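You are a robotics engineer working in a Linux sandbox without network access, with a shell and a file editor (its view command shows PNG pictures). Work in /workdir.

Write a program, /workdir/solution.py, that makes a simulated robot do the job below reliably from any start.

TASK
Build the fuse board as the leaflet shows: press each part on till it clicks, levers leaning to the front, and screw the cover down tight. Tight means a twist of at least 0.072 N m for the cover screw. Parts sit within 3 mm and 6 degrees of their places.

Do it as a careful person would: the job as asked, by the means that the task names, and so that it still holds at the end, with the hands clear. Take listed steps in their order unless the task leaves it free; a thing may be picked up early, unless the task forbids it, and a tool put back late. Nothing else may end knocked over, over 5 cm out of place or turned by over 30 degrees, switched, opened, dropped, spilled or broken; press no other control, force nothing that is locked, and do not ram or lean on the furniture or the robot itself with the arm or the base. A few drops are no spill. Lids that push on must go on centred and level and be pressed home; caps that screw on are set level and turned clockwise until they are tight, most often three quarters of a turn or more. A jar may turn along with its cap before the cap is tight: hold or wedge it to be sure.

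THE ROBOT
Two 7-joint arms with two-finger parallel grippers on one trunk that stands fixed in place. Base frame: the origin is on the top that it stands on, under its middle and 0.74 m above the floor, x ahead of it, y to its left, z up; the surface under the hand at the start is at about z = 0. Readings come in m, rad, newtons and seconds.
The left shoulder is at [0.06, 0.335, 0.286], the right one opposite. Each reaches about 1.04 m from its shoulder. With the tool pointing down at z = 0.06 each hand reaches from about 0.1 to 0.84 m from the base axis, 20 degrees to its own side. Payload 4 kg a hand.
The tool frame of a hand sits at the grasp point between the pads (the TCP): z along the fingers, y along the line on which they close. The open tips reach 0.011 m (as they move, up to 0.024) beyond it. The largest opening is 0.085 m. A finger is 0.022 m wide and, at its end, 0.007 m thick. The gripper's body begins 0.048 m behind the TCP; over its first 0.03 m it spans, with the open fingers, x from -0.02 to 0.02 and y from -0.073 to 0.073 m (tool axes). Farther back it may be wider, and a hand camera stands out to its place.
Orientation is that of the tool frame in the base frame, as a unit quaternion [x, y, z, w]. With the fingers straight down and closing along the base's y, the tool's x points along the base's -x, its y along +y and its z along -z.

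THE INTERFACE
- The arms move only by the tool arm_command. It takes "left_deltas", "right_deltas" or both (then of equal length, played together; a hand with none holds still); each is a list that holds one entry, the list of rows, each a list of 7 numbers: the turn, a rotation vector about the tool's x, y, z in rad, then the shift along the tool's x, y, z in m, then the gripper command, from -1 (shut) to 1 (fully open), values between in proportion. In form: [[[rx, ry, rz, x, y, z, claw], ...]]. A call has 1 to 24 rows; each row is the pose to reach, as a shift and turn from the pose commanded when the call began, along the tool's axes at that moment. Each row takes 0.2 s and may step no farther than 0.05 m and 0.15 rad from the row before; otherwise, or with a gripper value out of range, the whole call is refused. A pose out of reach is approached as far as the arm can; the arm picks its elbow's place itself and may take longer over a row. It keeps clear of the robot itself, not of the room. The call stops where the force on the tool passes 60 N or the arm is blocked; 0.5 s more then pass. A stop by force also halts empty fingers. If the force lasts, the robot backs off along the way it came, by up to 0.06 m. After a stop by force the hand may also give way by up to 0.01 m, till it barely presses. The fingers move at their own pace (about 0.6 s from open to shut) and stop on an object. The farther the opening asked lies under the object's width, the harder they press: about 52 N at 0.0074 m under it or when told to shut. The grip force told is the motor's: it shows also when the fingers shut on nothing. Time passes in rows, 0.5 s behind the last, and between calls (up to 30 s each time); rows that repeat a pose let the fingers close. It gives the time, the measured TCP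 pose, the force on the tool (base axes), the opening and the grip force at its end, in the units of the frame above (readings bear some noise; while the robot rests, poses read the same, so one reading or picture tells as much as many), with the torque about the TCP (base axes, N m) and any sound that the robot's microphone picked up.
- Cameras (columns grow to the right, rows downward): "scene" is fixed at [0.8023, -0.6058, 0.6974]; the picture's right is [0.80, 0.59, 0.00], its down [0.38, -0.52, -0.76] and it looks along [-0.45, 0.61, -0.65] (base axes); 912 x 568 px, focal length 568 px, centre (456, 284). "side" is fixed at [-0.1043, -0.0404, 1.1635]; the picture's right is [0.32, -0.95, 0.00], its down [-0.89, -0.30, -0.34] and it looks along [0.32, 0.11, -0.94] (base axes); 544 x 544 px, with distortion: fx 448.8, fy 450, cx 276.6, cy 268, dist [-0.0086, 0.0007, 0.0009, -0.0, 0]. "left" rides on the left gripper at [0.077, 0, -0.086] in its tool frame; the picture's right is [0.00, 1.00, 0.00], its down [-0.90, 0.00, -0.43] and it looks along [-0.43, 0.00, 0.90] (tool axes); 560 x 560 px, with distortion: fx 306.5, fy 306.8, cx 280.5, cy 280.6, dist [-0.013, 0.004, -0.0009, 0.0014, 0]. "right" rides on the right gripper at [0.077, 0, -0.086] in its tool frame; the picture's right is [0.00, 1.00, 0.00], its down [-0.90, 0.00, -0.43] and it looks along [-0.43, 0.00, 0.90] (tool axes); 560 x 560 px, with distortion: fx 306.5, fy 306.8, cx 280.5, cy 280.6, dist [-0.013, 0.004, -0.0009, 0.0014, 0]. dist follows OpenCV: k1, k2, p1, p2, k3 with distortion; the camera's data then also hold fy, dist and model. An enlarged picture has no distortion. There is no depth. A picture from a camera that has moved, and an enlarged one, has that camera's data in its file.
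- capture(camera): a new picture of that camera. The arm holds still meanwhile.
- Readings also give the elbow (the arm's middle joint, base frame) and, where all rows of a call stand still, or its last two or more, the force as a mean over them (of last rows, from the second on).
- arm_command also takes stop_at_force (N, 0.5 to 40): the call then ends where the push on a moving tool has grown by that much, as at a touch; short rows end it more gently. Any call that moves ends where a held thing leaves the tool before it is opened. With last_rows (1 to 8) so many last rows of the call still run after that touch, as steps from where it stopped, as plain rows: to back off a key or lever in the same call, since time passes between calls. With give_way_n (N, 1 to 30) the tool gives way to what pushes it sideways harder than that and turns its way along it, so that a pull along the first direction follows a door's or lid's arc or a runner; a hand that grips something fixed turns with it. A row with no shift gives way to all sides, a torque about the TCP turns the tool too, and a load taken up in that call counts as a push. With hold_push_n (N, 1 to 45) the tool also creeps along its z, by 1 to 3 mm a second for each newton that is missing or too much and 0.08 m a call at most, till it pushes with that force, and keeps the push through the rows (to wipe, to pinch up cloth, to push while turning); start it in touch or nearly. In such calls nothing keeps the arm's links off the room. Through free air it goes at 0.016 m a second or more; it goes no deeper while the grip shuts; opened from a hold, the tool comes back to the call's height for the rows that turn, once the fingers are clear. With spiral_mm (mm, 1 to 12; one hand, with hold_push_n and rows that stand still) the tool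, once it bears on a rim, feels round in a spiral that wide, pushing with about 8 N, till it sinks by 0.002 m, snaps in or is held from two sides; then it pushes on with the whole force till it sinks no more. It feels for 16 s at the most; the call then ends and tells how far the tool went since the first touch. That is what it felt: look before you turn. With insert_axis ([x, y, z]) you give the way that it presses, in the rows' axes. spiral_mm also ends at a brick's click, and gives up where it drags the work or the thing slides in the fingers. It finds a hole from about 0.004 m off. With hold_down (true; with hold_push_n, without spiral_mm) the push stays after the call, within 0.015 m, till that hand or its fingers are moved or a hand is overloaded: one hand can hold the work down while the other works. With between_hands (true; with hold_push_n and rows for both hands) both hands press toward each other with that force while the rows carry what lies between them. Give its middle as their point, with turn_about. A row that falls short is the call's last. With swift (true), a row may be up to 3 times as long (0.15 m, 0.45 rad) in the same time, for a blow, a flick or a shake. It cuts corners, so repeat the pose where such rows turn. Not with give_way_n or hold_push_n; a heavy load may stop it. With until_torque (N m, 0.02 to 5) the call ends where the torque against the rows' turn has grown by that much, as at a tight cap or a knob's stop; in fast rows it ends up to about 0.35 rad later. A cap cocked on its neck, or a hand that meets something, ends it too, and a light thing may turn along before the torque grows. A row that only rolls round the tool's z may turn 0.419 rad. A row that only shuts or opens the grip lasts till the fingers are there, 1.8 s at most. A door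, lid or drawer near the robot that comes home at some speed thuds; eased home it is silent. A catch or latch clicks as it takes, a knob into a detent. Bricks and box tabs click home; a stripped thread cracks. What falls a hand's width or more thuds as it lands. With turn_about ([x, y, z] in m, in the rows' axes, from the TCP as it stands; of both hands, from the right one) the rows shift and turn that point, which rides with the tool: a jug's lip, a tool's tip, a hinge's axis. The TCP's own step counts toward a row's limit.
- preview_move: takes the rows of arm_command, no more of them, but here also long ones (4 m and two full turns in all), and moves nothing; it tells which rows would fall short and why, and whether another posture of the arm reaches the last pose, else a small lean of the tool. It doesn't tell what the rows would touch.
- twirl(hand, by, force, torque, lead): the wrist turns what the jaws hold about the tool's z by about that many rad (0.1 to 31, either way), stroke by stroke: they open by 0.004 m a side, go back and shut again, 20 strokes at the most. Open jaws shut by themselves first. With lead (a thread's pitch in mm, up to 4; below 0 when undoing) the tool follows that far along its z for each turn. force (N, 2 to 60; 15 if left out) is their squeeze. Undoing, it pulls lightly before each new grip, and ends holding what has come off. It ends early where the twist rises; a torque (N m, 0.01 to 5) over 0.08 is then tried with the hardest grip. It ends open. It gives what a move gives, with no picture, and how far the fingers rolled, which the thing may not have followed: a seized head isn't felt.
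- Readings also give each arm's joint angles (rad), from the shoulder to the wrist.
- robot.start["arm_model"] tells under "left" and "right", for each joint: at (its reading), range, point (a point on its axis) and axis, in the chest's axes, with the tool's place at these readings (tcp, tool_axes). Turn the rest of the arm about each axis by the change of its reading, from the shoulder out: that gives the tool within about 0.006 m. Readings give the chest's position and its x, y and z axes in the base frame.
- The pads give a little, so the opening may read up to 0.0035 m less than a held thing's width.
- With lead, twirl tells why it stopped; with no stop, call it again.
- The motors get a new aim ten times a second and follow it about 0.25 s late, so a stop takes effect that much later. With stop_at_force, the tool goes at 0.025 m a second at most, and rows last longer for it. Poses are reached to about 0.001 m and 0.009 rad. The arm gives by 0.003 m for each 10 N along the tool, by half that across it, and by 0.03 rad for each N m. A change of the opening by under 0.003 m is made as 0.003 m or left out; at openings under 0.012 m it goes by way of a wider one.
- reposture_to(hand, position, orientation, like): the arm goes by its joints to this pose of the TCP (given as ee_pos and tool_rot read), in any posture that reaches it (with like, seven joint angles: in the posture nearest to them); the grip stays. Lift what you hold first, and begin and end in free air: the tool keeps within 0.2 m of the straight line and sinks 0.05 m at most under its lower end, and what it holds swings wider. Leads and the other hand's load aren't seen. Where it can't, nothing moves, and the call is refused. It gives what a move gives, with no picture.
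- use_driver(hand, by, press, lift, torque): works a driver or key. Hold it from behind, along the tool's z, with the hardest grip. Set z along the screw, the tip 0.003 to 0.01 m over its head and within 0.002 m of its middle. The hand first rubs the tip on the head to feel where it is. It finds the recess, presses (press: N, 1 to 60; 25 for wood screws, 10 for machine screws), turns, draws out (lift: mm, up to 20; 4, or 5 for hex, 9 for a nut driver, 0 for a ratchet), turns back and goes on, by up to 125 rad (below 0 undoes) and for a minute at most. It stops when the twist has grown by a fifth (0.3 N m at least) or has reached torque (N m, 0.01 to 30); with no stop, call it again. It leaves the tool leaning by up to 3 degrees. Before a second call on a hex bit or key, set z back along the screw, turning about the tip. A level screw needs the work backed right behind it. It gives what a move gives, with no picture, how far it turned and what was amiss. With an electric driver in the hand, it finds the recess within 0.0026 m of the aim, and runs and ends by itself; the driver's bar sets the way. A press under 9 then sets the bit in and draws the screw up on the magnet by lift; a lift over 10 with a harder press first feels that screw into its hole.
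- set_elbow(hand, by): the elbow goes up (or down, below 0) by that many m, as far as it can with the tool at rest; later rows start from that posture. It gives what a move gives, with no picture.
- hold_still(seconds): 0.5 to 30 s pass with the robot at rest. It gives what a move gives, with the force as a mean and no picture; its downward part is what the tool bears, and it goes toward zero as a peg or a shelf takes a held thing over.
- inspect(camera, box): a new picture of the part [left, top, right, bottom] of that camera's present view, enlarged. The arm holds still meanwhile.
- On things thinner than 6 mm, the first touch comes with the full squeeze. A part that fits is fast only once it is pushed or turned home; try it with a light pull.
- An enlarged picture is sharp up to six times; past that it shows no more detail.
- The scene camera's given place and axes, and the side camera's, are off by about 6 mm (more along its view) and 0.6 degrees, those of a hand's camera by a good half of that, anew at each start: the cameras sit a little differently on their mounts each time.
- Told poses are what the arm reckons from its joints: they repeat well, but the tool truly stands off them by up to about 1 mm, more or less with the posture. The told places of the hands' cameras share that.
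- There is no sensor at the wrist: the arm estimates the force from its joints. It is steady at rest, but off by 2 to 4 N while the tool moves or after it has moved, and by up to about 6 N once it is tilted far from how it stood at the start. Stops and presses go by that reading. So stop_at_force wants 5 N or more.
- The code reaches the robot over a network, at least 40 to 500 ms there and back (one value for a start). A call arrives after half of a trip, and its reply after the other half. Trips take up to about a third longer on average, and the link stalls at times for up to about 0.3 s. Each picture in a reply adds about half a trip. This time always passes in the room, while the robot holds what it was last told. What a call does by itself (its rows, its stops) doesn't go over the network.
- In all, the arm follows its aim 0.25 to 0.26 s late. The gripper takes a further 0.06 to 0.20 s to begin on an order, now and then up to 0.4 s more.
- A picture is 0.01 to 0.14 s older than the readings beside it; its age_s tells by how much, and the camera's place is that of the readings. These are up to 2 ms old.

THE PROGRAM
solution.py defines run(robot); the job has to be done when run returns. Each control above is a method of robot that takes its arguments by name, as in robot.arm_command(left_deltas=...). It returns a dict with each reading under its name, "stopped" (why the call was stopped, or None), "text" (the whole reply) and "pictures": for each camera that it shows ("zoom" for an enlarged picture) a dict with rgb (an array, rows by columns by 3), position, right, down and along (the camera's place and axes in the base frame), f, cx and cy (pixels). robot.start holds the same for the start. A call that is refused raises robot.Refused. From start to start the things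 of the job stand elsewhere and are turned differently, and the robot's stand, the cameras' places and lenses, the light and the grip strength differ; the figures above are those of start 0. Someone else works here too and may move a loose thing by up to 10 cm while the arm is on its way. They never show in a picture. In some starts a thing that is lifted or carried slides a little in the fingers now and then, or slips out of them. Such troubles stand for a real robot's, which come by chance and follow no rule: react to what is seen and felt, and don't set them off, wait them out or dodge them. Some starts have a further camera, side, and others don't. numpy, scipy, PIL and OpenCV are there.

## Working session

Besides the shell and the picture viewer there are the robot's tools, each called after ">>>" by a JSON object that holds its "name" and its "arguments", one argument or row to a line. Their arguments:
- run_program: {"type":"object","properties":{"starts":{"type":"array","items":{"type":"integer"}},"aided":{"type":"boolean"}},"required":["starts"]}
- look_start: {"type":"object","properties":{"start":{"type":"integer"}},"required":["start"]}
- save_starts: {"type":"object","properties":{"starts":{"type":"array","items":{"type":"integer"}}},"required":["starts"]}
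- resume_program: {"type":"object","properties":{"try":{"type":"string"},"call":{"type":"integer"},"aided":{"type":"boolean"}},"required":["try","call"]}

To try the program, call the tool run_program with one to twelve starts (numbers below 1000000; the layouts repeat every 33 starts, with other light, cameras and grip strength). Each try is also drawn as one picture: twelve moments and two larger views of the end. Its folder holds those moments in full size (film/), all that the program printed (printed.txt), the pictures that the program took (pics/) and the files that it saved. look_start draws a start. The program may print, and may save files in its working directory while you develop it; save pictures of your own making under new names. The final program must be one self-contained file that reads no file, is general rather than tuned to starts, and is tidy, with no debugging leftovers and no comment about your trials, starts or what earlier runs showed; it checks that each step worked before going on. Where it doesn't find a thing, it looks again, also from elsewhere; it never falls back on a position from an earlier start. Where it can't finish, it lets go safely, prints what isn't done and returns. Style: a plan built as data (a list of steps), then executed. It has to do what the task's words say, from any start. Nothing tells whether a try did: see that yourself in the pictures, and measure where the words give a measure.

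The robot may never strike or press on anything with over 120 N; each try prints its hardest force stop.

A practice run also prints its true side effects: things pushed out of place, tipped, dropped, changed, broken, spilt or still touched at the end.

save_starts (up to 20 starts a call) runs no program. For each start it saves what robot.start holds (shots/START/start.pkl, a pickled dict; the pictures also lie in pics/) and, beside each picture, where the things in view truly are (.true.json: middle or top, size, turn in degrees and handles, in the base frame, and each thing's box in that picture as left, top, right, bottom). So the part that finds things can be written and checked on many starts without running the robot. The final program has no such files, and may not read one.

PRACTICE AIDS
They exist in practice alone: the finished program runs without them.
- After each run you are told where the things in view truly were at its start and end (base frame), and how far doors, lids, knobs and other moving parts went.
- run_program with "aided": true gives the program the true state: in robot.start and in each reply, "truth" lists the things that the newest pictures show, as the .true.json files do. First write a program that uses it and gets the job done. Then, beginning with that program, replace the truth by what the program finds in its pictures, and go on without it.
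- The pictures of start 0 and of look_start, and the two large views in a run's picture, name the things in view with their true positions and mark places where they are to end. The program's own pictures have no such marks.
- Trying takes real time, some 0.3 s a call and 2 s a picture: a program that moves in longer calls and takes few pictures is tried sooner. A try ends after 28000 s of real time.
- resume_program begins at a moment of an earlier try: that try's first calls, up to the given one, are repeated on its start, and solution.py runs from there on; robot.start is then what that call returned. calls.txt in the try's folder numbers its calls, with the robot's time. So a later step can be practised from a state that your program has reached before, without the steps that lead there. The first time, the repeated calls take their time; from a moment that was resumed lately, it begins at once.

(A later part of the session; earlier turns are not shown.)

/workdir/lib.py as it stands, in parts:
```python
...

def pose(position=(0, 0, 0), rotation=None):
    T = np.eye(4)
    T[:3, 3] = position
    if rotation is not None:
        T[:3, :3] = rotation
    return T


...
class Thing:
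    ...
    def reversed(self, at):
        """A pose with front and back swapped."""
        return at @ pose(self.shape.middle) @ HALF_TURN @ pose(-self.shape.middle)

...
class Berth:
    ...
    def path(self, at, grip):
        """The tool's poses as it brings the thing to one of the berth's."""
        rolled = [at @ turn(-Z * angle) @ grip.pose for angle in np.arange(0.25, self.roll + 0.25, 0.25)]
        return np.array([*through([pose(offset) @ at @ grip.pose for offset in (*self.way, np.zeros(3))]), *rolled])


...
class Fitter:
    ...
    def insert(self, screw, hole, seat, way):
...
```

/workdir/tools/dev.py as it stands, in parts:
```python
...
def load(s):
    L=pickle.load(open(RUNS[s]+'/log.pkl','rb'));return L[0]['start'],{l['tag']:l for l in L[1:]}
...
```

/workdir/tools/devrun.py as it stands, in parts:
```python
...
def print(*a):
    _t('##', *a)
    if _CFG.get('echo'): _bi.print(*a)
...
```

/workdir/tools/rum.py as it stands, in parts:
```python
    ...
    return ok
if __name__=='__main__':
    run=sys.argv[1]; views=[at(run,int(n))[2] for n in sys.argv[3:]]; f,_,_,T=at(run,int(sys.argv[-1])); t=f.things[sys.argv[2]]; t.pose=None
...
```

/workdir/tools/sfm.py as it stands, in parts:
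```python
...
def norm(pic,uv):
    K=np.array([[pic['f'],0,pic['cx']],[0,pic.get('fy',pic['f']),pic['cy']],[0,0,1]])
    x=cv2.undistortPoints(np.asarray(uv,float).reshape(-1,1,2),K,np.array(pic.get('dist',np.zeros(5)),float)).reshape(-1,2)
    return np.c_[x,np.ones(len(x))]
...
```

>>> {"name": "run_program", "arguments": {
  "starts": [500,503,506,509,512,515,518,521,524,527]
}}

```text
start 500: the program ran to its end; ended at 1921 s after 1106 calls; force stops 0; side effects: none; picture: runs/076_start500/film.png
truly, at the start (base frame, m): fuse board cover middle [0.385, 0.451, 0.025], turned -95.0 degrees; blank module middle [0.33, -0.196, 0.036], turned -87.0 degrees; green breaker middle [0.225, -0.174, 0.041], turned -56.0 degrees; yellow breaker middle [0.286, -0.351, 0.041], turned -64.0 degrees; grey breaker middle [0.277, -0.283, 0.041], turned -74.0 degrees; blue breaker middle [0.331, -0.132, 0.041], turned -121.0 degrees; purple breaker middle [0.227, -0.229, 0.041], turned -88.0 degrees; earth leakage trip middle [0.582, -0.257, 0.018], turned 129.0 degrees; surge module middle [0.391, -0.265, 0.037], turned -77.0 degrees; main isolator middle [0.11, -0.174, 0.018], turned -97.0 degrees; busbar middle [0.17, 0.4, 0.01], turned 177.0 degrees; green terminal bar middle [0.438, -0.131, 0.008], turned -86.0 degrees; blue terminal bar middle [0.499, -0.104, 0.008], turned 85.0 degrees; leaflet middle [0.645, 0.131, 0.133], turned -94.0 degrees; green screwdriver middle [0.491, 0.176, 0.015], turned -84.0 degrees
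truly, at the end (base frame, m): fuse board cover middle [0.315, 0.084, 0.065], turned -90.0 degrees; blank module middle [0.306, 0.175, 0.045], turned -90.0 degrees; green breaker middle [0.306, 0.157, 0.05], turned -90.0 degrees; yellow breaker middle [0.306, 0.139, 0.05], turned -90.0 degrees; grey breaker middle [0.306, 0.121, 0.05], turned -90.0 degrees; blue breaker middle [0.305, 0.103, 0.05], turned -90.0 degrees; purple breaker middle [0.306, 0.085, 0.05], turned -90.0 degrees; earth leakage trip middle [0.305, 0.059, 0.05], turned -90.0 degrees; surge module middle [0.305, 0.031, 0.046], turned -90.0 degrees; main isolator middle [0.305, 0.004, 0.05], turned -90.0 degrees; busbar middle [0.263, 0.112, 0.061], turned -90.0 degrees; green terminal bar middle [0.381, 0.143, 0.043], turned -90.0 degrees; blue terminal bar middle [0.381, 0.027, 0.043], turned 90.0 degrees; cover screw middle [0.316, -0.038, 0.069], turned 69.0 degrees
find everything
press on the green bar
press on the blue bar
press on the isolator
press on the surge module
press on the earth leakage trip
press on the purple breaker
press on the blue breaker
press on the grey breaker
press on the yellow breaker
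press on the green breaker
press on the blank
press on the busbar
put on the cover
set a screw in the left hole
set a screw in the right hole
tighten the screw on the left
  tight at 0.39 N m
tighten the screw on the right
  tight at 0.34 N m
put the screwdriver back
take the hands away
The fuse board is built.

start 503: the program ran to its end; ended at 1773 s after 828 calls; force stops 0; side effects: none; picture: runs/076_start503/film.png
truly, at the start (base frame, m): fuse board cover middle [0.395, 0.4, 0.025], turned -89.0 degrees; blank module middle [0.391, -0.177, 0.036], turned -89.0 degrees; green breaker middle [0.365, -0.099, 0.041], turned -87.0 degrees; yellow breaker middle [0.233, -0.327, 0.041], turned -88.0 degrees; grey breaker middle [0.232, -0.178, 0.041], turned -111.0 degrees; blue breaker middle [0.117, -0.038, 0.041], turned -101.0 degrees; purple breaker middle [0.237, -0.233, 0.041], turned -94.0 degrees; earth leakage trip middle [0.368, -0.278, 0.041], turned -83.0 degrees; surge module middle [0.367, -0.33, 0.037], turned -98.0 degrees; main isolator middle [0.119, -0.174, 0.018], turned 53.0 degrees; busbar middle [0.215, 0.458, 0.01], turned 9.0 degrees; green terminal bar middle [0.49, -0.314, 0.008], turned 157.0 degrees; blue terminal bar middle [0.474, -0.227, 0.008], turned -9.0 degrees; cover screw middle [0.226, 0.342, 0.016], turned -90.0 degrees; cover screw middle [0.226, 0.298, 0.016], turned -90.0 degrees; green screwdriver middle [0.468, 0.107, 0.015], turned -85.0 degrees
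truly, at the end (base frame, m): fuse board cover middle [0.362, 0.246, 0.066], turned -83.0 degrees; blank module middle [0.305, 0.175, 0.045], turned -90.0 degrees; green breaker middle [0.306, 0.157, 0.05], turned -90.0 degrees; yellow breaker middle [0.306, 0.139, 0.05], turned -90.0 degrees; grey breaker middle [0.306, 0.121, 0.05], turned -90.0 degrees; blue breaker middle [0.305, 0.103, 0.05], turned -90.0 degrees; purple breaker middle [0.305, 0.085, 0.05], turned -90.0 degrees; earth leakage trip middle [0.305, 0.058, 0.05], turned -90.0 degrees; surge module middle [0.306, 0.031, 0.046], turned -90.0 degrees; main isolator middle [0.306, 0.004, 0.05], turned -90.0 degrees; busbar middle [0.263, 0.112, 0.061], turned -90.0 degrees; green terminal bar middle [0.381, 0.143, 0.043], turned -90.0 degrees; blue terminal bar middle [0.381, 0.027, 0.043], turned 90.0 degrees
find everything
press on the green bar
press on the blue bar
press on the isolator
press on the surge module
press on the earth leakage trip
press on the purple breaker
press on the blue breaker
press on the grey breaker
  the grey breaker wasn't lifted: stopped in row 4 (left hand): the held thing left the tool; the commanded pose is now the measured one
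press on the yellow breaker
press on the green breaker
press on the blank
press on the busbar
  the busbar has slid in the fingers
put on the cover
  the left arm was stopped: stopped in row 9 (left hand): the held thing left the tool; the commanded pose is now the measured one
Stopped: the cover can't be found. Not done: put on the cover; set a screw in the left hole; set a screw in the right hole; tighten the screw on the left; tighten the screw on the right; put the screwdriver back; take the hands away.

start 506: the program ran to its end; ended at 2407 s after 1255 calls; force stops 0; side effects: none; picture: runs/076_start506/film.png
truly, at the start (base frame, m): fuse board cover middle [0.385, 0.494, 0.025], turned -79.0 degrees; blank module middle [0.379, -0.094, 0.036], turned -90.0 degrees; green breaker middle [0.217, 0.018, 0.041], turned -92.0 degrees; yellow breaker middle [0.135, -0.24, 0.041], turned -82.0 degrees; grey breaker middle [0.339, -0.195, 0.041], turned -68.0 degrees; blue breaker middle [0.366, -0.005, 0.041], turned -99.0 degrees; purple breaker middle [0.164, -0.067, 0.041], turned -62.0 degrees; earth leakage trip middle [0.091, 0.119, 0.018], turned 65.0 degrees; surge module middle [0.394, -0.271, 0.037], turned -110.0 degrees; main isolator middle [0.559, -0.226, 0.018], turned -44.0 degrees; busbar middle [0.138, 0.503, 0.01], turned -115.0 degrees; green terminal bar middle [0.54, -0.142, 0.008], turned 3.0 degrees; blue terminal bar middle [0.5, -0.064, 0.008], turned 24.0 degrees; cover screw middle [0.225, 0.442, 0.016], turned -90.0 degrees; cover screw middle [0.225, 0.398, 0.016], turned -90.0 degrees; green screwdriver middle [0.478, 0.15, 0.015], turned -97.0 degrees
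truly, at the end (base frame, m): fuse board cover middle [0.315, 0.186, 0.065], turned -90.0 degrees; blank module middle [0.306, 0.275, 0.045], turned -90.0 degrees; green breaker middle [0.306, 0.257, 0.05], turned -90.0 degrees; yellow breaker middle [0.306, 0.239, 0.05], turned -90.0 degrees; grey breaker middle [0.306, 0.221, 0.05], turned -90.0 degrees; blue breaker middle [0.305, 0.203, 0.05], turned -90.0 degrees; purple breaker middle [0.305, 0.185, 0.05], turned -90.0 degrees; earth leakage trip middle [0.305, 0.158, 0.05], turned -90.0 degrees; surge module middle [0.305, 0.131, 0.046], turned -90.0 degrees; main isolator middle [0.305, 0.104, 0.05], turned -90.0 degrees; green terminal bar middle [0.381, 0.243, 0.043], turned -90.0 degrees; blue terminal bar middle [0.381, 0.127, 0.043], turned -90.0 degrees; cover screw middle [0.315, 0.062, 0.069], turned -159.0 degrees
find everything
press on the green bar
  the green bar wasn't lifted: stopped in row 5 (right hand): the held thing left the tool; the commanded pose is now the measured one
press on the blue bar
press on the isolator
press on the surge module
press on the earth leakage trip
press on the purple breaker
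press on the blue breaker
press on the grey breaker
press on the yellow breaker
press on the green breaker
press on the blank
press on the busbar
  the right arm was stopped: stopped in row 8 (right hand): the held thing left the tool; the commanded pose is now the measured one
  the busbar wasn't lifted: stopped in row 5 (right hand): the held thing left the tool; the commanded pose is now the measured one
put on the cover
  the cover wasn't lifted: stopped in row 5 (left hand): the held thing left the tool; the commanded pose is now the measured one
set a screw in the left hole
  the first screw is not as it was
set a screw in the right hole
tighten the screw on the left
  tight at 0.40 N m
tighten the screw on the right
  tight at 0.36 N m
put the screwdriver back
take the hands away
The fuse board is built.

start 509: the program ran to its end; ended at 2129 s after 1076 calls; force stops 0; side effects: none; picture: runs/076_start509/film.png
truly, at the start (base frame, m): fuse board cover middle [0.453, 0.533, 0.025], turned 9.0 degrees; blank module middle [0.398, -0.117, 0.036], turned -103.0 degrees; green breaker middle [0.231, -0.087, 0.041], turned -85.0 degrees; yellow breaker middle [0.203, -0.28, 0.041], turned -78.0 degrees; grey breaker middle [0.107, -0.058, 0.041], turned -116.0 degrees; blue breaker middle [0.273, -0.045, 0.041], turned -97.0 degrees; purple breaker middle [0.333, -0.172, 0.041], turned -78.0 degrees; earth leakage trip middle [0.399, -0.019, 0.018], turned -43.0 degrees; surge module middle [0.359, -0.231, 0.037], turned -73.0 degrees; main isolator middle [0.122, -0.189, 0.018], turned 61.0 degrees; busbar middle [0.131, 0.547, 0.01], turned 83.0 degrees; green terminal bar middle [0.487, -0.059, 0.008], turned 97.0 degrees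; blue terminal bar middle [0.52, -0.175, 0.008], turned -153.0 degrees; leaflet middle [0.629, 0.185, 0.133], turned -90.0 degrees; green screwdriver middle [0.488, 0.154, 0.015], turned -85.0 degrees
truly, at the end (base frame, m): fuse board cover middle [0.315, 0.184, 0.065], turned -90.0 degrees; blank module middle [0.305, 0.275, 0.045], turned -90.0 degrees; green breaker middle [0.306, 0.257, 0.05], turned -90.0 degrees; yellow breaker middle [0.306, 0.239, 0.05], turned -90.0 degrees; grey breaker middle [0.305, 0.221, 0.05], turned -90.0 degrees; blue breaker middle [0.305, 0.203, 0.05], turned -90.0 degrees; purple breaker middle [0.306, 0.185, 0.05], turned -90.0 degrees; earth leakage trip middle [0.305, 0.158, 0.05], turned -90.0 degrees; surge module middle [0.306, 0.131, 0.046], turned -90.0 degrees; main isolator middle [0.305, 0.104, 0.05], turned -90.0 degrees; busbar middle [0.263, 0.212, 0.061], turned -90.0 degrees; green terminal bar middle [0.381, 0.243, 0.043], turned -90.0 degrees; blue terminal bar middle [0.381, 0.127, 0.043], turned -90.0 degrees; cover screw middle [0.316, 0.062, 0.069], turned 99.0 degrees
find everything
press on the green bar
press on the blue bar
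press on the isolator
press on the surge module
press on the earth leakage trip
press on the purple breaker
press on the blue breaker
press on the grey breaker
press on the yellow breaker
press on the green breaker
press on the blank
press on the busbar
put on the cover
set a screw in the left hole
set a screw in the right hole
tighten the screw on the left
  tight at 0.49 N m
tighten the screw on the right
  tight at 0.30 N m
put the screwdriver back
take the hands away
The fuse board is built.

start 512: the program ran to its end; ended at 2244 s after 1181 calls; force stops 0; side effects: none; picture: runs/076_start512/film.png
truly, at the start (base frame, m): fuse board cover middle [0.328, 0.481, 0.025], turned -90.0 degrees; blank module middle [0.246, -0.159, 0.036], turned -80.0 degrees; green breaker middle [0.302, -0.056, 0.041], turned -121.0 degrees; yellow breaker middle [0.185, -0.284, 0.041], turned -114.0 degrees; grey breaker middle [0.217, -0.223, 0.041], turned -104.0 degrees; blue breaker middle [0.106, 0.0, 0.041], turned -61.0 degrees; purple breaker middle [0.137, -0.079, 0.041], turned -92.0 degrees; earth leakage trip middle [0.034, -0.103, 0.018], turned 147.0 degrees; surge module middle [0.377, -0.285, 0.037], turned -86.0 degrees; main isolator middle [0.232, -0.39, 0.018], turned -32.0 degrees; busbar middle [-0.051, 0.405, 0.01], turned -7.0 degrees; green terminal bar middle [0.426, -0.189, 0.008], turned 172.0 degrees; blue terminal bar middle [0.563, -0.229, 0.008], turned 157.0 degrees; cover screw middle [0.176, 0.348, 0.016], turned -90.0 degrees; green screwdriver middle [0.417, 0.109, 0.015], turned -93.0 degrees; leaflet middle [0.588, 0.078, 0.133], turned -97.0 degrees
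truly, at the end (base frame, m): fuse board cover middle [0.266, 0.135, 0.065], turned -90.0 degrees; blank module middle [0.256, 0.225, 0.045], turned -90.0 degrees; green breaker middle [0.256, 0.207, 0.05], turned -90.0 degrees; yellow breaker middle [0.255, 0.189, 0.05], turned -90.0 degrees; grey breaker middle [0.256, 0.171, 0.05], turned -90.0 degrees; blue breaker middle [0.255, 0.153, 0.05], turned -90.0 degrees; purple breaker middle [0.256, 0.135, 0.05], turned -90.0 degrees; earth leakage trip middle [0.255, 0.109, 0.05], turned -90.0 degrees; surge module middle [0.256, 0.081, 0.046], turned -90.0 degrees; main isolator middle [0.256, 0.055, 0.05], turned -90.0 degrees; busbar middle [0.213, 0.162, 0.061], turned -90.0 degrees; green terminal bar middle [0.331, 0.193, 0.043], turned 90.0 degrees; blue terminal bar middle [0.331, 0.077, 0.043], turned 90.0 degrees; cover screw middle [0.266, 0.012, 0.069], turned -54.0 degrees
find everything
press on the green bar
press on the blue bar
press on the isolator
  the right arm was stopped: stopped in row 5 (right hand): the held thing left the tool; the commanded pose is now the measured one
press on the surge module
press on the earth leakage trip
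press on the purple breaker
press on the blue breaker
press on the grey breaker
press on the yellow breaker
press on the green breaker
press on the blank
press on the busbar
put on the cover
set a screw in the left hole
set a screw in the right hole
tighten the screw on the left
  tight at 0.36 N m
tighten the screw on the right
  tight at 0.26 N m
put the screwdriver back
take the hands away
The fuse board is built.

start 515: the program ran to its end; ended at 1800 s after 1119 calls; force stops 0; side effects: none; picture: runs/076_start515/film.png
truly, at the start (base frame, m): fuse board cover middle [0.413, 0.437, 0.025], turned -91.0 degrees; blank module middle [0.349, -0.15, 0.036], turned -100.0 degrees; green breaker middle [0.324, -0.083, 0.041], turned -94.0 degrees; yellow breaker middle [0.254, -0.388, 0.041], turned -98.0 degrees; grey breaker middle [0.189, -0.174, 0.041], turned -108.0 degrees; blue breaker middle [0.19, -0.117, 0.041], turned -92.0 degrees; purple breaker middle [0.145, -0.229, 0.041], turned -83.0 degrees; earth leakage trip middle [0.35, -0.248, 0.041], turned -97.0 degrees; surge module middle [0.357, -0.333, 0.037], turned -93.0 degrees; main isolator middle [0.145, 0.008, 0.018], turned 37.0 degrees; busbar middle [0.056, 0.2, 0.01], turned -16.0 degrees; green terminal bar middle [0.517, -0.322, 0.008], turned -9.0 degrees; blue terminal bar middle [0.59, -0.173, 0.008], turned -169.0 degrees; leaflet middle [0.643, 0.161, 0.133], turned -88.0 degrees; green screwdriver middle [0.502, 0.07, 0.015], turned -87.0 degrees
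truly, at the end (base frame, m): fuse board cover middle [0.315, 0.086, 0.065], turned -90.0 degrees; blank module middle [0.306, 0.175, 0.045], turned -90.0 degrees; green breaker middle [0.305, 0.157, 0.05], turned -90.0 degrees; yellow breaker middle [0.306, 0.139, 0.05], turned -90.0 degrees; grey breaker middle [0.306, 0.121, 0.05], turned -90.0 degrees; blue breaker middle [0.305, 0.103, 0.05], turned -90.0 degrees; purple breaker middle [0.306, 0.085, 0.05], turned -90.0 degrees; earth leakage trip middle [0.305, 0.058, 0.05], turned -90.0 degrees; surge module middle [0.306, 0.031, 0.046], turned -90.0 degrees; main isolator middle [0.305, 0.005, 0.05], turned -90.0 degrees; busbar middle [0.263, 0.112, 0.061], turned -90.0 degrees; green terminal bar middle [0.381, 0.143, 0.043], turned 90.0 degrees; blue terminal bar middle [0.381, 0.027, 0.043], turned -90.0 degrees; cover screw middle [0.316, -0.038, 0.069], turned 53.0 degrees
find everything
press on the green bar
press on the blue bar
press on the isolator
press on the surge module
press on the earth leakage trip
press on the purple breaker
press on the blue breaker
press on the grey breaker
press on the yellow breaker
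press on the green breaker
press on the blank
press on the busbar
put on the cover
  the cover doesn't sit in its place
set a screw in the left hole
set a screw in the right hole
tighten the screw on the left
  tight at 0.31 N m
tighten the screw on the right
  tight at 0.48 N m
put the screwdriver back
take the hands away
The fuse board is built.

start 518: the program ran to its end; ended at 1784 s after 1074 calls; force stops 0; side effects: none; picture: runs/076_start518/film.png
truly, at the start (base frame, m): fuse board cover middle [0.38, 0.487, 0.025], turned -91.0 degrees; blank module middle [0.425, -0.078, 0.036], turned -98.0 degrees; green breaker middle [0.213, -0.073, 0.041], turned -67.0 degrees; yellow breaker middle [0.355, -0.167, 0.041], turned -87.0 degrees; grey breaker middle [0.199, -0.221, 0.041], turned -98.0 degrees; blue breaker middle [0.135, 0.047, 0.041], turned -97.0 degrees; purple breaker middle [0.242, -0.17, 0.041], turned -98.0 degrees; earth leakage trip middle [0.434, -0.336, 0.018], turned 144.0 degrees; surge module middle [0.44, -0.25, 0.037], turned -115.0 degrees; main isolator middle [0.131, 0.218, 0.018], turned 167.0 degrees; busbar middle [0.085, 0.481, 0.01], turned -156.0 degrees; green terminal bar middle [0.319, -0.025, 0.008], turned -57.0 degrees; blue terminal bar middle [0.107, -0.04, 0.008], turned -155.0 degrees; cover screw middle [0.226, 0.442, 0.016], turned -90.0 degrees; cover screw middle [0.226, 0.398, 0.016], turned -90.0 degrees; green screwdriver middle [0.489, 0.114, 0.015], turned -87.0 degrees
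truly, at the end (base frame, m): fuse board cover middle [0.316, 0.186, 0.065], turned -90.0 degrees; blank module middle [0.305, 0.275, 0.045], turned -90.0 degrees; green breaker middle [0.305, 0.257, 0.05], turned -90.0 degrees; yellow breaker middle [0.306, 0.239, 0.05], turned -90.0 degrees; grey breaker middle [0.306, 0.221, 0.05], turned -90.0 degrees; blue breaker middle [0.306, 0.203, 0.05], turned -90.0 degrees; purple breaker middle [0.306, 0.185, 0.05], turned -90.0 degrees; earth leakage trip middle [0.306, 0.158, 0.05], turned -90.0 degrees; surge module middle [0.306, 0.131, 0.046], turned -90.0 degrees; main isolator middle [0.305, 0.104, 0.05], turned -90.0 degrees; busbar middle [0.263, 0.212, 0.061], turned -90.0 degrees; green terminal bar middle [0.381, 0.243, 0.043], turned 90.0 degrees; blue terminal bar middle [0.381, 0.127, 0.043], turned -90.0 degrees; cover screw middle [0.316, 0.062, 0.069], turned 101.0 degrees; cover screw middle [0.315, 0.308, 0.069], turned -121.0 degrees
find everything
press on the green bar
press on the blue bar
press on the isolator
press on the surge module
press on the earth leakage trip
press on the purple breaker
press on the blue breaker
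press on the grey breaker
press on the yellow breaker
press on the green breaker
press on the blank
press on the busbar
  the busbar is not as it was
put on the cover
set a screw in the left hole
set a screw in the right hole
tighten the screw on the left
  tight at 0.37 N m
tighten the screw on the right
  tight at 0.34 N m
put the screwdriver back
take the hands away
The fuse board is built.

start 521: the program ran to its end; ended at 2209 s after 1207 calls; force stops 0; side effects: none; picture: runs/076_start521/film.png
truly, at the start (base frame, m): fuse board cover middle [0.367, 0.506, 0.025], turned -87.0 degrees; blank module middle [0.261, 0.003, 0.036], turned -70.0 degrees; green breaker middle [0.138, -0.029, 0.041], turned -89.0 degrees; yellow breaker middle [0.132, -0.187, 0.041], turned -114.0 degrees; grey breaker middle [0.27, -0.236, 0.041], turned -82.0 degrees; blue breaker middle [0.141, 0.057, 0.041], turned -66.0 degrees; purple breaker middle [0.117, -0.103, 0.041], turned -119.0 degrees; earth leakage trip middle [0.432, -0.338, 0.018], turned -70.0 degrees; surge module middle [0.367, -0.213, 0.037], turned -55.0 degrees; main isolator middle [0.458, -0.022, 0.018], turned -43.0 degrees; busbar middle [0.134, 0.51, 0.01], turned -71.0 degrees; green terminal bar middle [0.469, -0.126, 0.008], turned 127.0 degrees; blue terminal bar middle [0.624, -0.219, 0.008], turned -169.0 degrees; cover screw middle [0.225, 0.442, 0.016], turned -90.0 degrees; cover screw middle [0.225, 0.398, 0.016], turned -90.0 degrees; green screwdriver middle [0.469, 0.153, 0.015], turned -87.0 degrees
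truly, at the end (base frame, m): fuse board cover middle [0.315, 0.185, 0.065], turned -90.0 degrees; blank module middle [0.305, 0.275, 0.045], turned -90.0 degrees; green breaker middle [0.306, 0.257, 0.05], turned -90.0 degrees; yellow breaker middle [0.305, 0.239, 0.05], turned -90.0 degrees; grey breaker middle [0.306, 0.221, 0.05], turned -90.0 degrees; blue breaker middle [0.306, 0.203, 0.05], turned -90.0 degrees; purple breaker middle [0.305, 0.185, 0.05], turned -90.0 degrees; earth leakage trip middle [0.305, 0.158, 0.05], turned -90.0 degrees; surge module middle [0.306, 0.131, 0.046], turned -90.0 degrees; main isolator middle [0.305, 0.105, 0.05], turned -90.0 degrees; busbar middle [0.263, 0.212, 0.061], turned -90.0 degrees; green terminal bar middle [0.381, 0.243, 0.043], turned -90.0 degrees; blue terminal bar middle [0.381, 0.127, 0.043], turned 91.0 degrees; cover screw middle [0.315, 0.062, 0.069], turned 68.0 degrees
find everything
press on the green bar
press on the blue bar
press on the isolator
press on the surge module
press on the earth leakage trip
press on the purple breaker
press on the blue breaker
press on the grey breaker
press on the yellow breaker
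  the yellow breaker has slid in the fingers
press on the green breaker
press on the blank
press on the busbar
put on the cover
set a screw in the left hole
set a screw in the right hole
tighten the screw on the left
  tight at 0.79 N m
tighten the screw on the right
  tight at 0.67 N m
put the screwdriver back
take the hands away
The fuse board is built.

start 524: the program ran to its end; ended at 2281 s after 1121 calls; force stops 0; side effects: none; picture: runs/076_start524/film.png
truly, at the start (base frame, m): fuse board cover middle [0.371, 0.502, 0.025], turned -86.0 degrees; blank module middle [0.395, -0.108, 0.036], turned -73.0 degrees; green breaker middle [0.184, -0.067, 0.041], turned -103.0 degrees; yellow breaker middle [0.137, -0.177, 0.041], turned -84.0 degrees; grey breaker middle [0.263, -0.221, 0.041], turned -100.0 degrees; blue breaker middle [0.16, 0.058, 0.041], turned -106.0 degrees; purple breaker middle [0.118, -0.017, 0.041], turned -100.0 degrees; earth leakage trip middle [0.341, -0.166, 0.041], turned -95.0 degrees; surge module middle [0.372, -0.251, 0.037], turned -58.0 degrees; main isolator middle [0.375, -0.009, 0.018], turned -43.0 degrees; busbar middle [0.108, 0.479, 0.01], turned -33.0 degrees; green terminal bar middle [0.481, -0.236, 0.008], turned 17.0 degrees; blue terminal bar middle [0.596, -0.084, 0.008], turned 151.0 degrees; leaflet middle [0.631, 0.202, 0.133], turned -93.0 degrees; green screwdriver middle [0.475, 0.204, 0.015], turned -90.0 degrees
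truly, at the end (base frame, m): fuse board cover middle [0.315, 0.185, 0.065], turned -90.0 degrees; blank module middle [0.306, 0.275, 0.045], turned -90.0 degrees; green breaker middle [0.306, 0.257, 0.05], turned -90.0 degrees; yellow breaker middle [0.306, 0.239, 0.05], turned -90.0 degrees; grey breaker middle [0.306, 0.221, 0.05], turned -90.0 degrees; blue breaker middle [0.306, 0.203, 0.05], turned -90.0 degrees; purple breaker middle [0.306, 0.185, 0.05], turned -90.0 degrees; earth leakage trip middle [0.305, 0.158, 0.05], turned -90.0 degrees; surge module middle [0.306, 0.131, 0.046], turned -90.0 degrees; main isolator middle [0.305, 0.105, 0.05], turned -90.0 degrees; busbar middle [0.263, 0.212, 0.061], turned -90.0 degrees; green terminal bar middle [0.381, 0.243, 0.043], turned 90.0 degrees; blue terminal bar middle [0.381, 0.127, 0.043], turned -90.0 degrees; cover screw middle [0.316, 0.062, 0.069], turned 125.0 degrees
find everything
  the right arm was stopped: it fell short
press on the green bar
press on the blue bar
press on the isolator
press on the surge module
press on the earth leakage trip
press on the purple breaker
press on the blue breaker
press on the grey breaker
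press on the yellow breaker
press on the green breaker
press on the blank
press on the busbar
put on the cover
set a screw in the left hole
set a screw in the right hole
tighten the screw on the left
  tight at 0.41 N m
tighten the screw on the right
  tight at 0.32 N m
put the screwdriver back
take the hands away
The fuse board is built.

start 527: the program ran to its end; ended at 1837 s after 1119 calls; force stops 0; side effects: none; picture: runs/076_start527/film.png
truly, at the start (base frame, m): fuse board cover middle [0.374, 0.263, 0.025], turned -82.0 degrees; blank module middle [0.33, -0.388, 0.036], turned -75.0 degrees; green breaker middle [0.116, -0.254, 0.041], turned -90.0 degrees; yellow breaker middle [0.346, -0.534, 0.041], turned -76.0 degrees; grey breaker middle [0.198, -0.475, 0.041], turned -119.0 degrees; blue breaker middle [0.327, -0.271, 0.041], turned -111.0 degrees; purple breaker middle [0.231, -0.38, 0.041], turned -124.0 degrees; earth leakage trip middle [0.454, -0.261, 0.018], turned -178.0 degrees; surge module middle [0.465, -0.407, 0.037], turned -103.0 degrees; main isolator middle [0.098, -0.134, 0.018], turned 158.0 degrees; busbar middle [0.145, 0.111, 0.01], turned -76.0 degrees; green terminal bar middle [0.583, -0.474, 0.008], turned -138.0 degrees; blue terminal bar middle [0.205, -0.275, 0.008], turned 91.0 degrees; leaflet middle [0.655, -0.049, 0.133], turned -92.0 degrees; green screwdriver middle [0.48, -0.03, 0.015], turned -97.0 degrees
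truly, at the end (base frame, m): fuse board cover middle [0.316, -0.066, 0.065], turned -90.0 degrees; blank module middle [0.306, 0.025, 0.045], turned -90.0 degrees; green breaker middle [0.306, 0.007, 0.05], turned -90.0 degrees; yellow breaker middle [0.305, -0.011, 0.05], turned -90.0 degrees; grey breaker middle [0.306, -0.029, 0.05], turned -90.0 degrees; blue breaker middle [0.306, -0.047, 0.05], turned -90.0 degrees; purple breaker middle [0.306, -0.065, 0.05], turned -90.0 degrees; earth leakage trip middle [0.305, -0.092, 0.05], turned -90.0 degrees; surge module middle [0.306, -0.119, 0.046], turned -90.0 degrees; main isolator middle [0.306, -0.147, 0.05], turned -90.0 degrees; busbar middle [0.263, -0.038, 0.061], turned -90.0 degrees; green terminal bar middle [0.381, -0.007, 0.043], turned -90.0 degrees; blue terminal bar middle [0.381, -0.123, 0.043], turned 90.0 degrees; cover screw middle [0.315, -0.188, 0.069], turned 83.0 degrees
find everything
press on the green bar
press on the blue bar
press on the isolator
press on the surge module
press on the earth leakage trip
press on the purple breaker
press on the blue breaker
press on the grey breaker
press on the yellow breaker
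press on the green breaker
press on the blank
press on the busbar
put on the cover
set a screw in the left hole
set a screw in the right hole
tighten the screw on the left
  tight at 0.37 N m
tighten the screw on the right
  tight at 0.34 N m
put the screwdriver back
take the hands away
The fuse board is built.
```

```bash
cd /workdir && cmp solution.py tmp/solution_076.py && echo same; ls runs/076_start503 runs/076_start503/film; ls runs/076_start503/pics/*.png | wc -l; grep -n "" runs/076_start503/calls.txt | sed -n '560,680p' | cut -c1-110 | grep -E "capture|inspect|left the" | head -60
```

```text
same
runs/076_start503:
calls.txt
film
film.png
pics
printed.txt
solution.py

runs/076_start503/film:
00_0s.png
01_41s.png
02_91s.png
03_202s.png
04_281s.png
05_394s.png
06_613s.png
07_838s.png
08_1032s.png
09_1210s.png
10_1518s.png
11_1773s.png
195
561:561 1124.7 s capture
567:567 1154.0 s capture
568:568 1154.8 s inspect
581:581 1188.7 s capture
587:587 1202.6 s capture
593:593 1218.0 s capture
598:598 1227.5 s capture
601:601 1234.1 s capture
604:604 1245.3 s capture
605:605 1246.2 s inspect
611:611 1254.6 s capture
612:612 1255.5 s inspect
616:616 1260.0 s capture
617:617 1260.8 s inspect
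632:632 1288.2 s capture
637:637 1297.8 s capture
642:642 1307.4 s capture
645:645 1315.2 s capture
647:647 1318.6 s capture
653:653 1334.4 s capture
658:658 1373.5 s capture
661:661 1380.2 s capture
663:663 1383.6 s capture
668:668 1395.5 s capture
672:672 1430.9 s capture
674:674 1433.7 s capture
676:676 1436.8 s capture
678:678 1440.4 s capture
```

View /workdir/runs/076_start503/film.png

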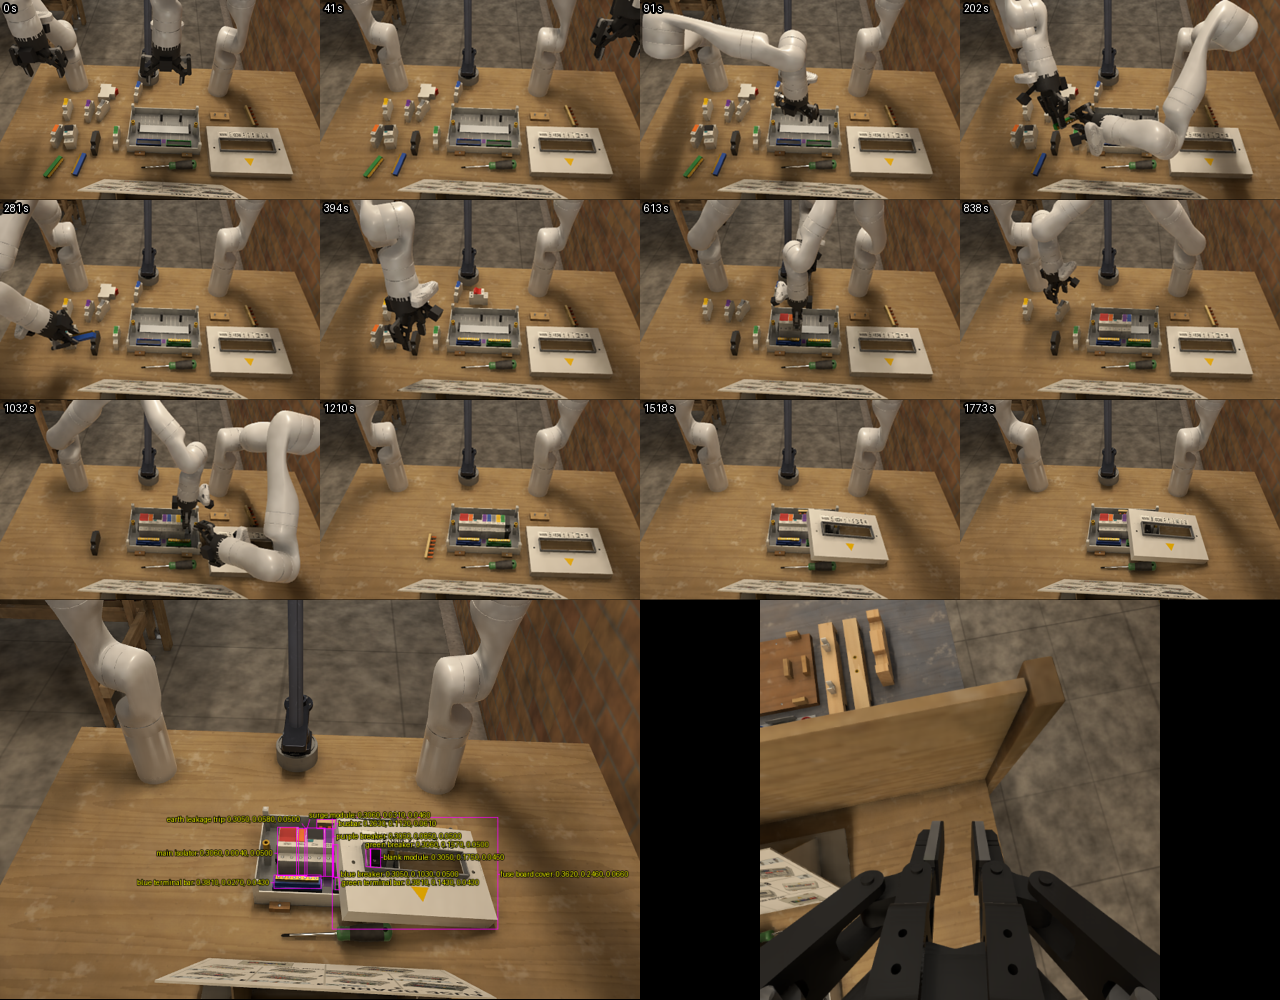

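View /workdir/runs/076_start506/film.png

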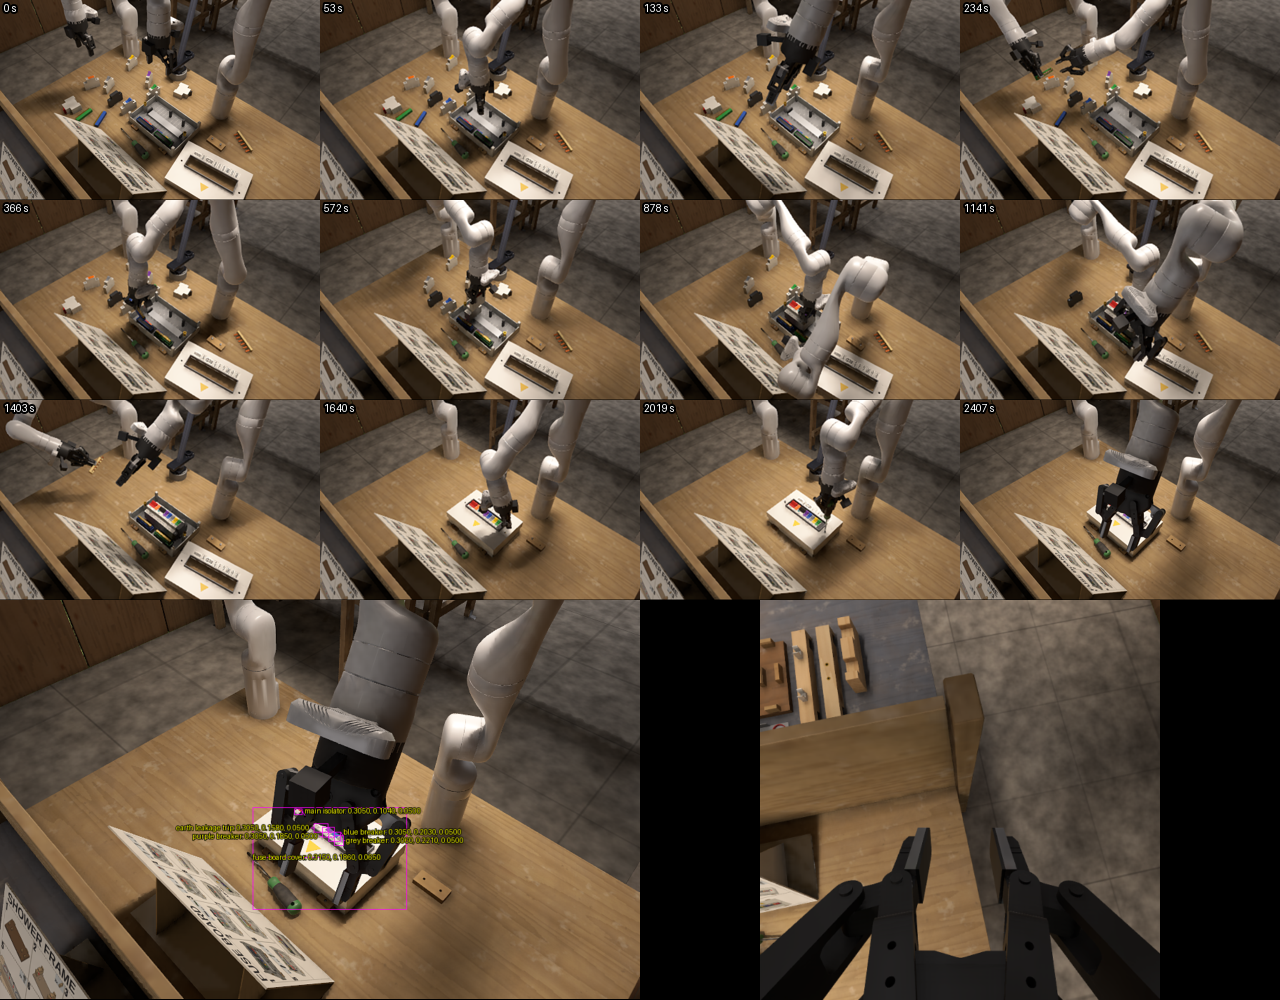

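```bash
cd /workdir && cat > tools/endcheck.py <<'E'
import glob, json, cv2, numpy as np
BOX={500:(.315,.085),506:(.315,.185),509:(.315,.185),512:(.266,.135),515:(.315,.085),518:(.315,.185),521:(.315,.185),524:(.315,.185),527:(.315,-.065)}
def pics(s): return sorted(glob.glob(f'runs/076_start{s}/pics/*.png'),key=lambda p:int(p.split('/')[-1].split('_')[0]))
def crop(p,point,half,size=210):
    j=json.load(open(p[:-3]+'json')); d=np.array(point)-j['position']; z=d@j['along']
    if z<0.03: return None
    u,v,r=j['cx']+j['f']*(d@j['right'])/z,j['cy']+j['f']*(d@j['down'])/z,j['f']*half/z; im=cv2.imread(p)
    if not(10<u<im.shape[1]-10 and 10<v<im.shape[0]-10): return None
    k=size/2/r; out=cv2.warpAffine(im,np.array([[k,0,size/2-k*u],[0,k,size/2-k*v]]),(size,size),flags=cv2.INTER_CUBIC)
    return out
if __name__=='__main__':
    rows=[]
    for s,(x,y) in BOX.items():
        row=[]
        for side in (1,-1):
            got=[]
            for p in reversed(pics(s)):
                if 'zoom' not in p and (c:=crop(p,(x,y+side*.123,.08),.03,150)) is not None:
                    cv2.putText(c,f"{s} {'L' if side>0 else 'R'} {p.split('/')[-1].split('_')[0]}",(2,12),0,.42,(0,0,255),1); got.append(c)
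                if len(got)==4: break
            row+=got
        rows.append(np.hstack(row))
    cv2.imwrite('tmp/screws.png',np.vstack(rows))
    ps=pics(506); got=[]
    t={int(l.split()[0]):float(l.split()[1]) for l in open('runs/076_start506/calls.txt') if l.split()[0].isdigit()}
    caps=[float(l.split()[1]) for l in open('runs/076_start506/calls.txt') if 'capture' in l or 'inspect' in l]
    print(len(ps),len(caps),ps[:5],ps[-2:])
E
python tools/endcheck.py; tail -5 runs/076_start506/calls.txt; cat runs/076_start506/pics/$(ls runs/076_start506/pics | grep json | tail -1) | head -c 600
```

```text
223 219 ['runs/076_start506/pics/000_scene.png', 'runs/076_start506/pics/000_left.png', 'runs/076_start506/pics/000_right.png', 'runs/076_start506/pics/000_side.png', 'runs/076_start506/pics/012_right.png'] ['runs/076_start506/pics/1312_right.png', 'runs/076_start506/pics/1318_right.png']
1251 2398.0 s arm_command
1252 2399.6 s arm_command
1253 2399.9 s capture
1254 2404.0 s arm_command
1255 2406.6 s arm_command
{"position": [0.3145, 0.0933, 0.2839], "right": [-1.0, 0.0054, 0.0027], "down": [0.0046, 0.3821, 0.9241], "along": [0.0039, 0.9241, -0.3821], "f": 1731.4, "cx": 277.8, "cy": 800.4, "age_s": 0.015}
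```

View /workdir/tmp/screws.png

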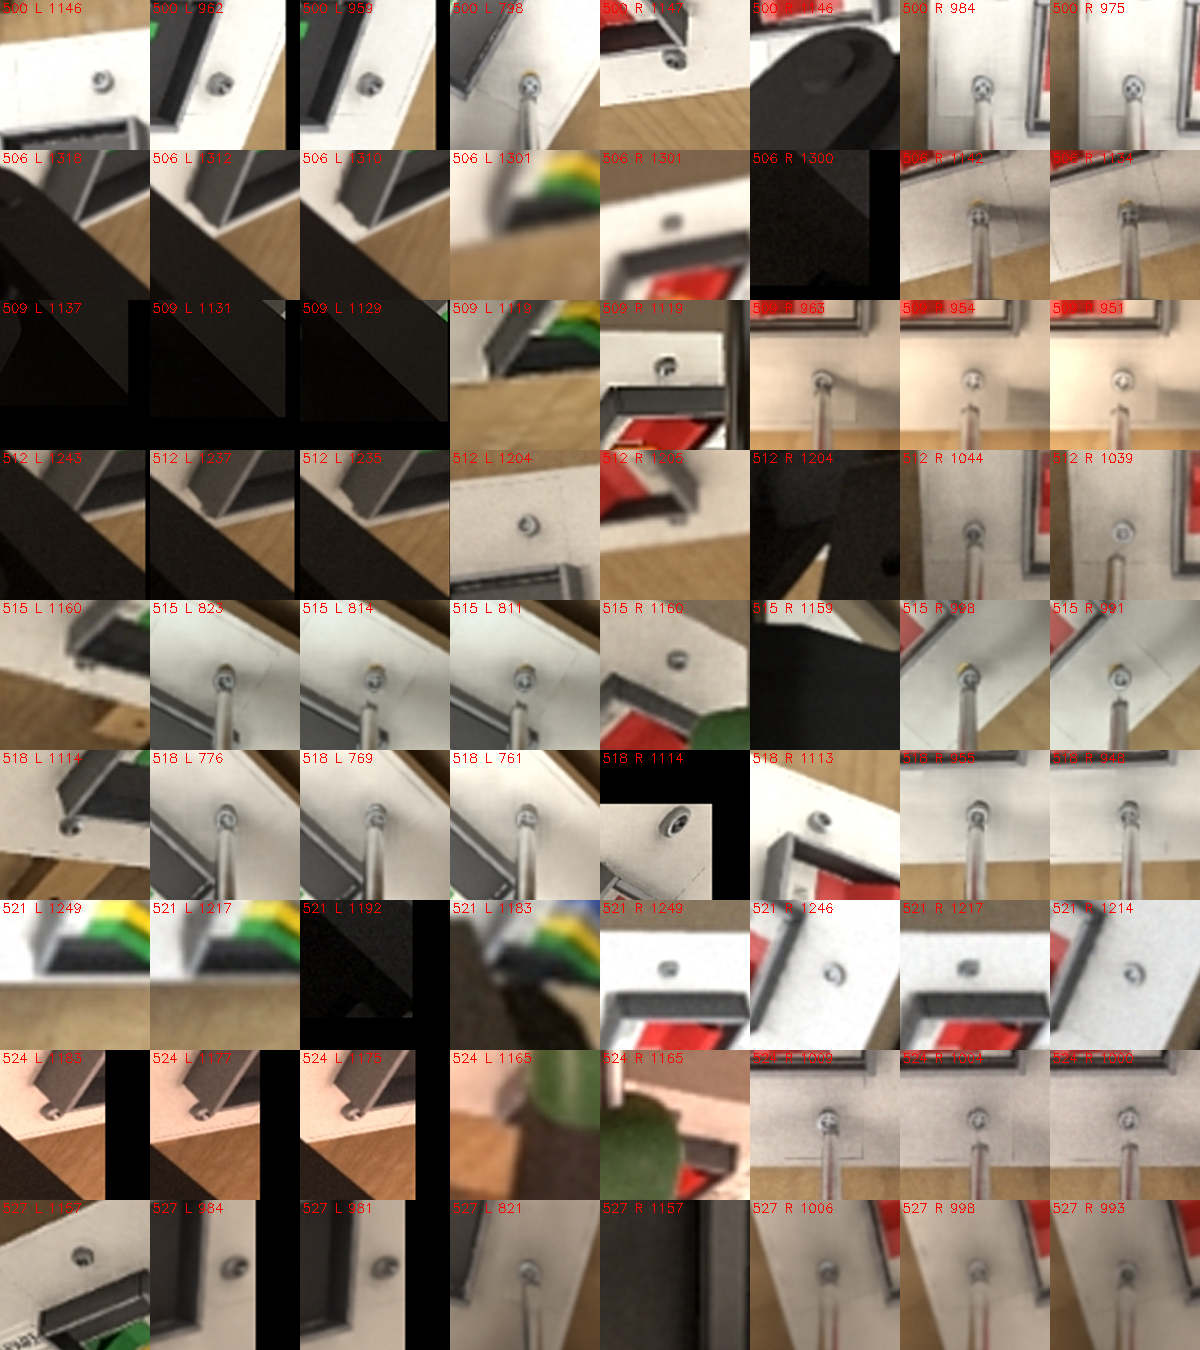

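```bash
cd /workdir && cat > tools/endcheck2.py <<'E'
import sys; sys.path.insert(0,'tools')
from endcheck import *
num=lambda p:int(p.split('/')[-1].split('_')[0])
rows=[]
def pad(got,n=6,size=200): return np.hstack(got[:n]+[np.zeros((size,size,3),np.uint8)]*(n-len(got[:n])))
for s,lo in ((506,1090),(509,900),(521,950)):
    x,y=BOX[s]; got=[]
    for p in reversed(pics(s)):
        j=json.load(open(p[:-3]+'json')); d=np.array((x,y+.123,.08))-j['position']
        if num(p)>lo-200 and -d[2]/np.linalg.norm(d)>0.45 and (c:=crop(p,(x,y+.123,.08),.03,200)) is not None and c.mean()>90:
            cv2.putText(c,f"{s} L {num(p)}",(2,12),0,.45,(0,0,255),1); got.append(c)
    rows.append(pad(got))
got=[]
for p in pics(506):
    if 660<num(p)<860 and (c:=crop(p,(.263,.212,.061),.075,300)) is not None:
        cv2.putText(c,f"506 bus {num(p)}",(2,12),0,.45,(0,0,255),1); got.append((num(p),c))
print([n for n,_ in got])
sel=[c for _,c in got][:24]
cv2.imwrite('tmp/screws2.png',np.vstack(rows))
cv2.imwrite('tmp/bus506.png',np.vstack([pad([cv2.resize(c,(240,240)) for c in sel[i:i+6]],6,240) for i in range(0,len(sel),6)]))
E
python tools/endcheck2.py
```

```text
[665, 666, 668, 669, 675, 676, 700, 705, 735, 755, 776, 787, 791, 792, 799, 800, 806, 807, 835, 843, 848, 850, 853, 854, 857, 858]
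```

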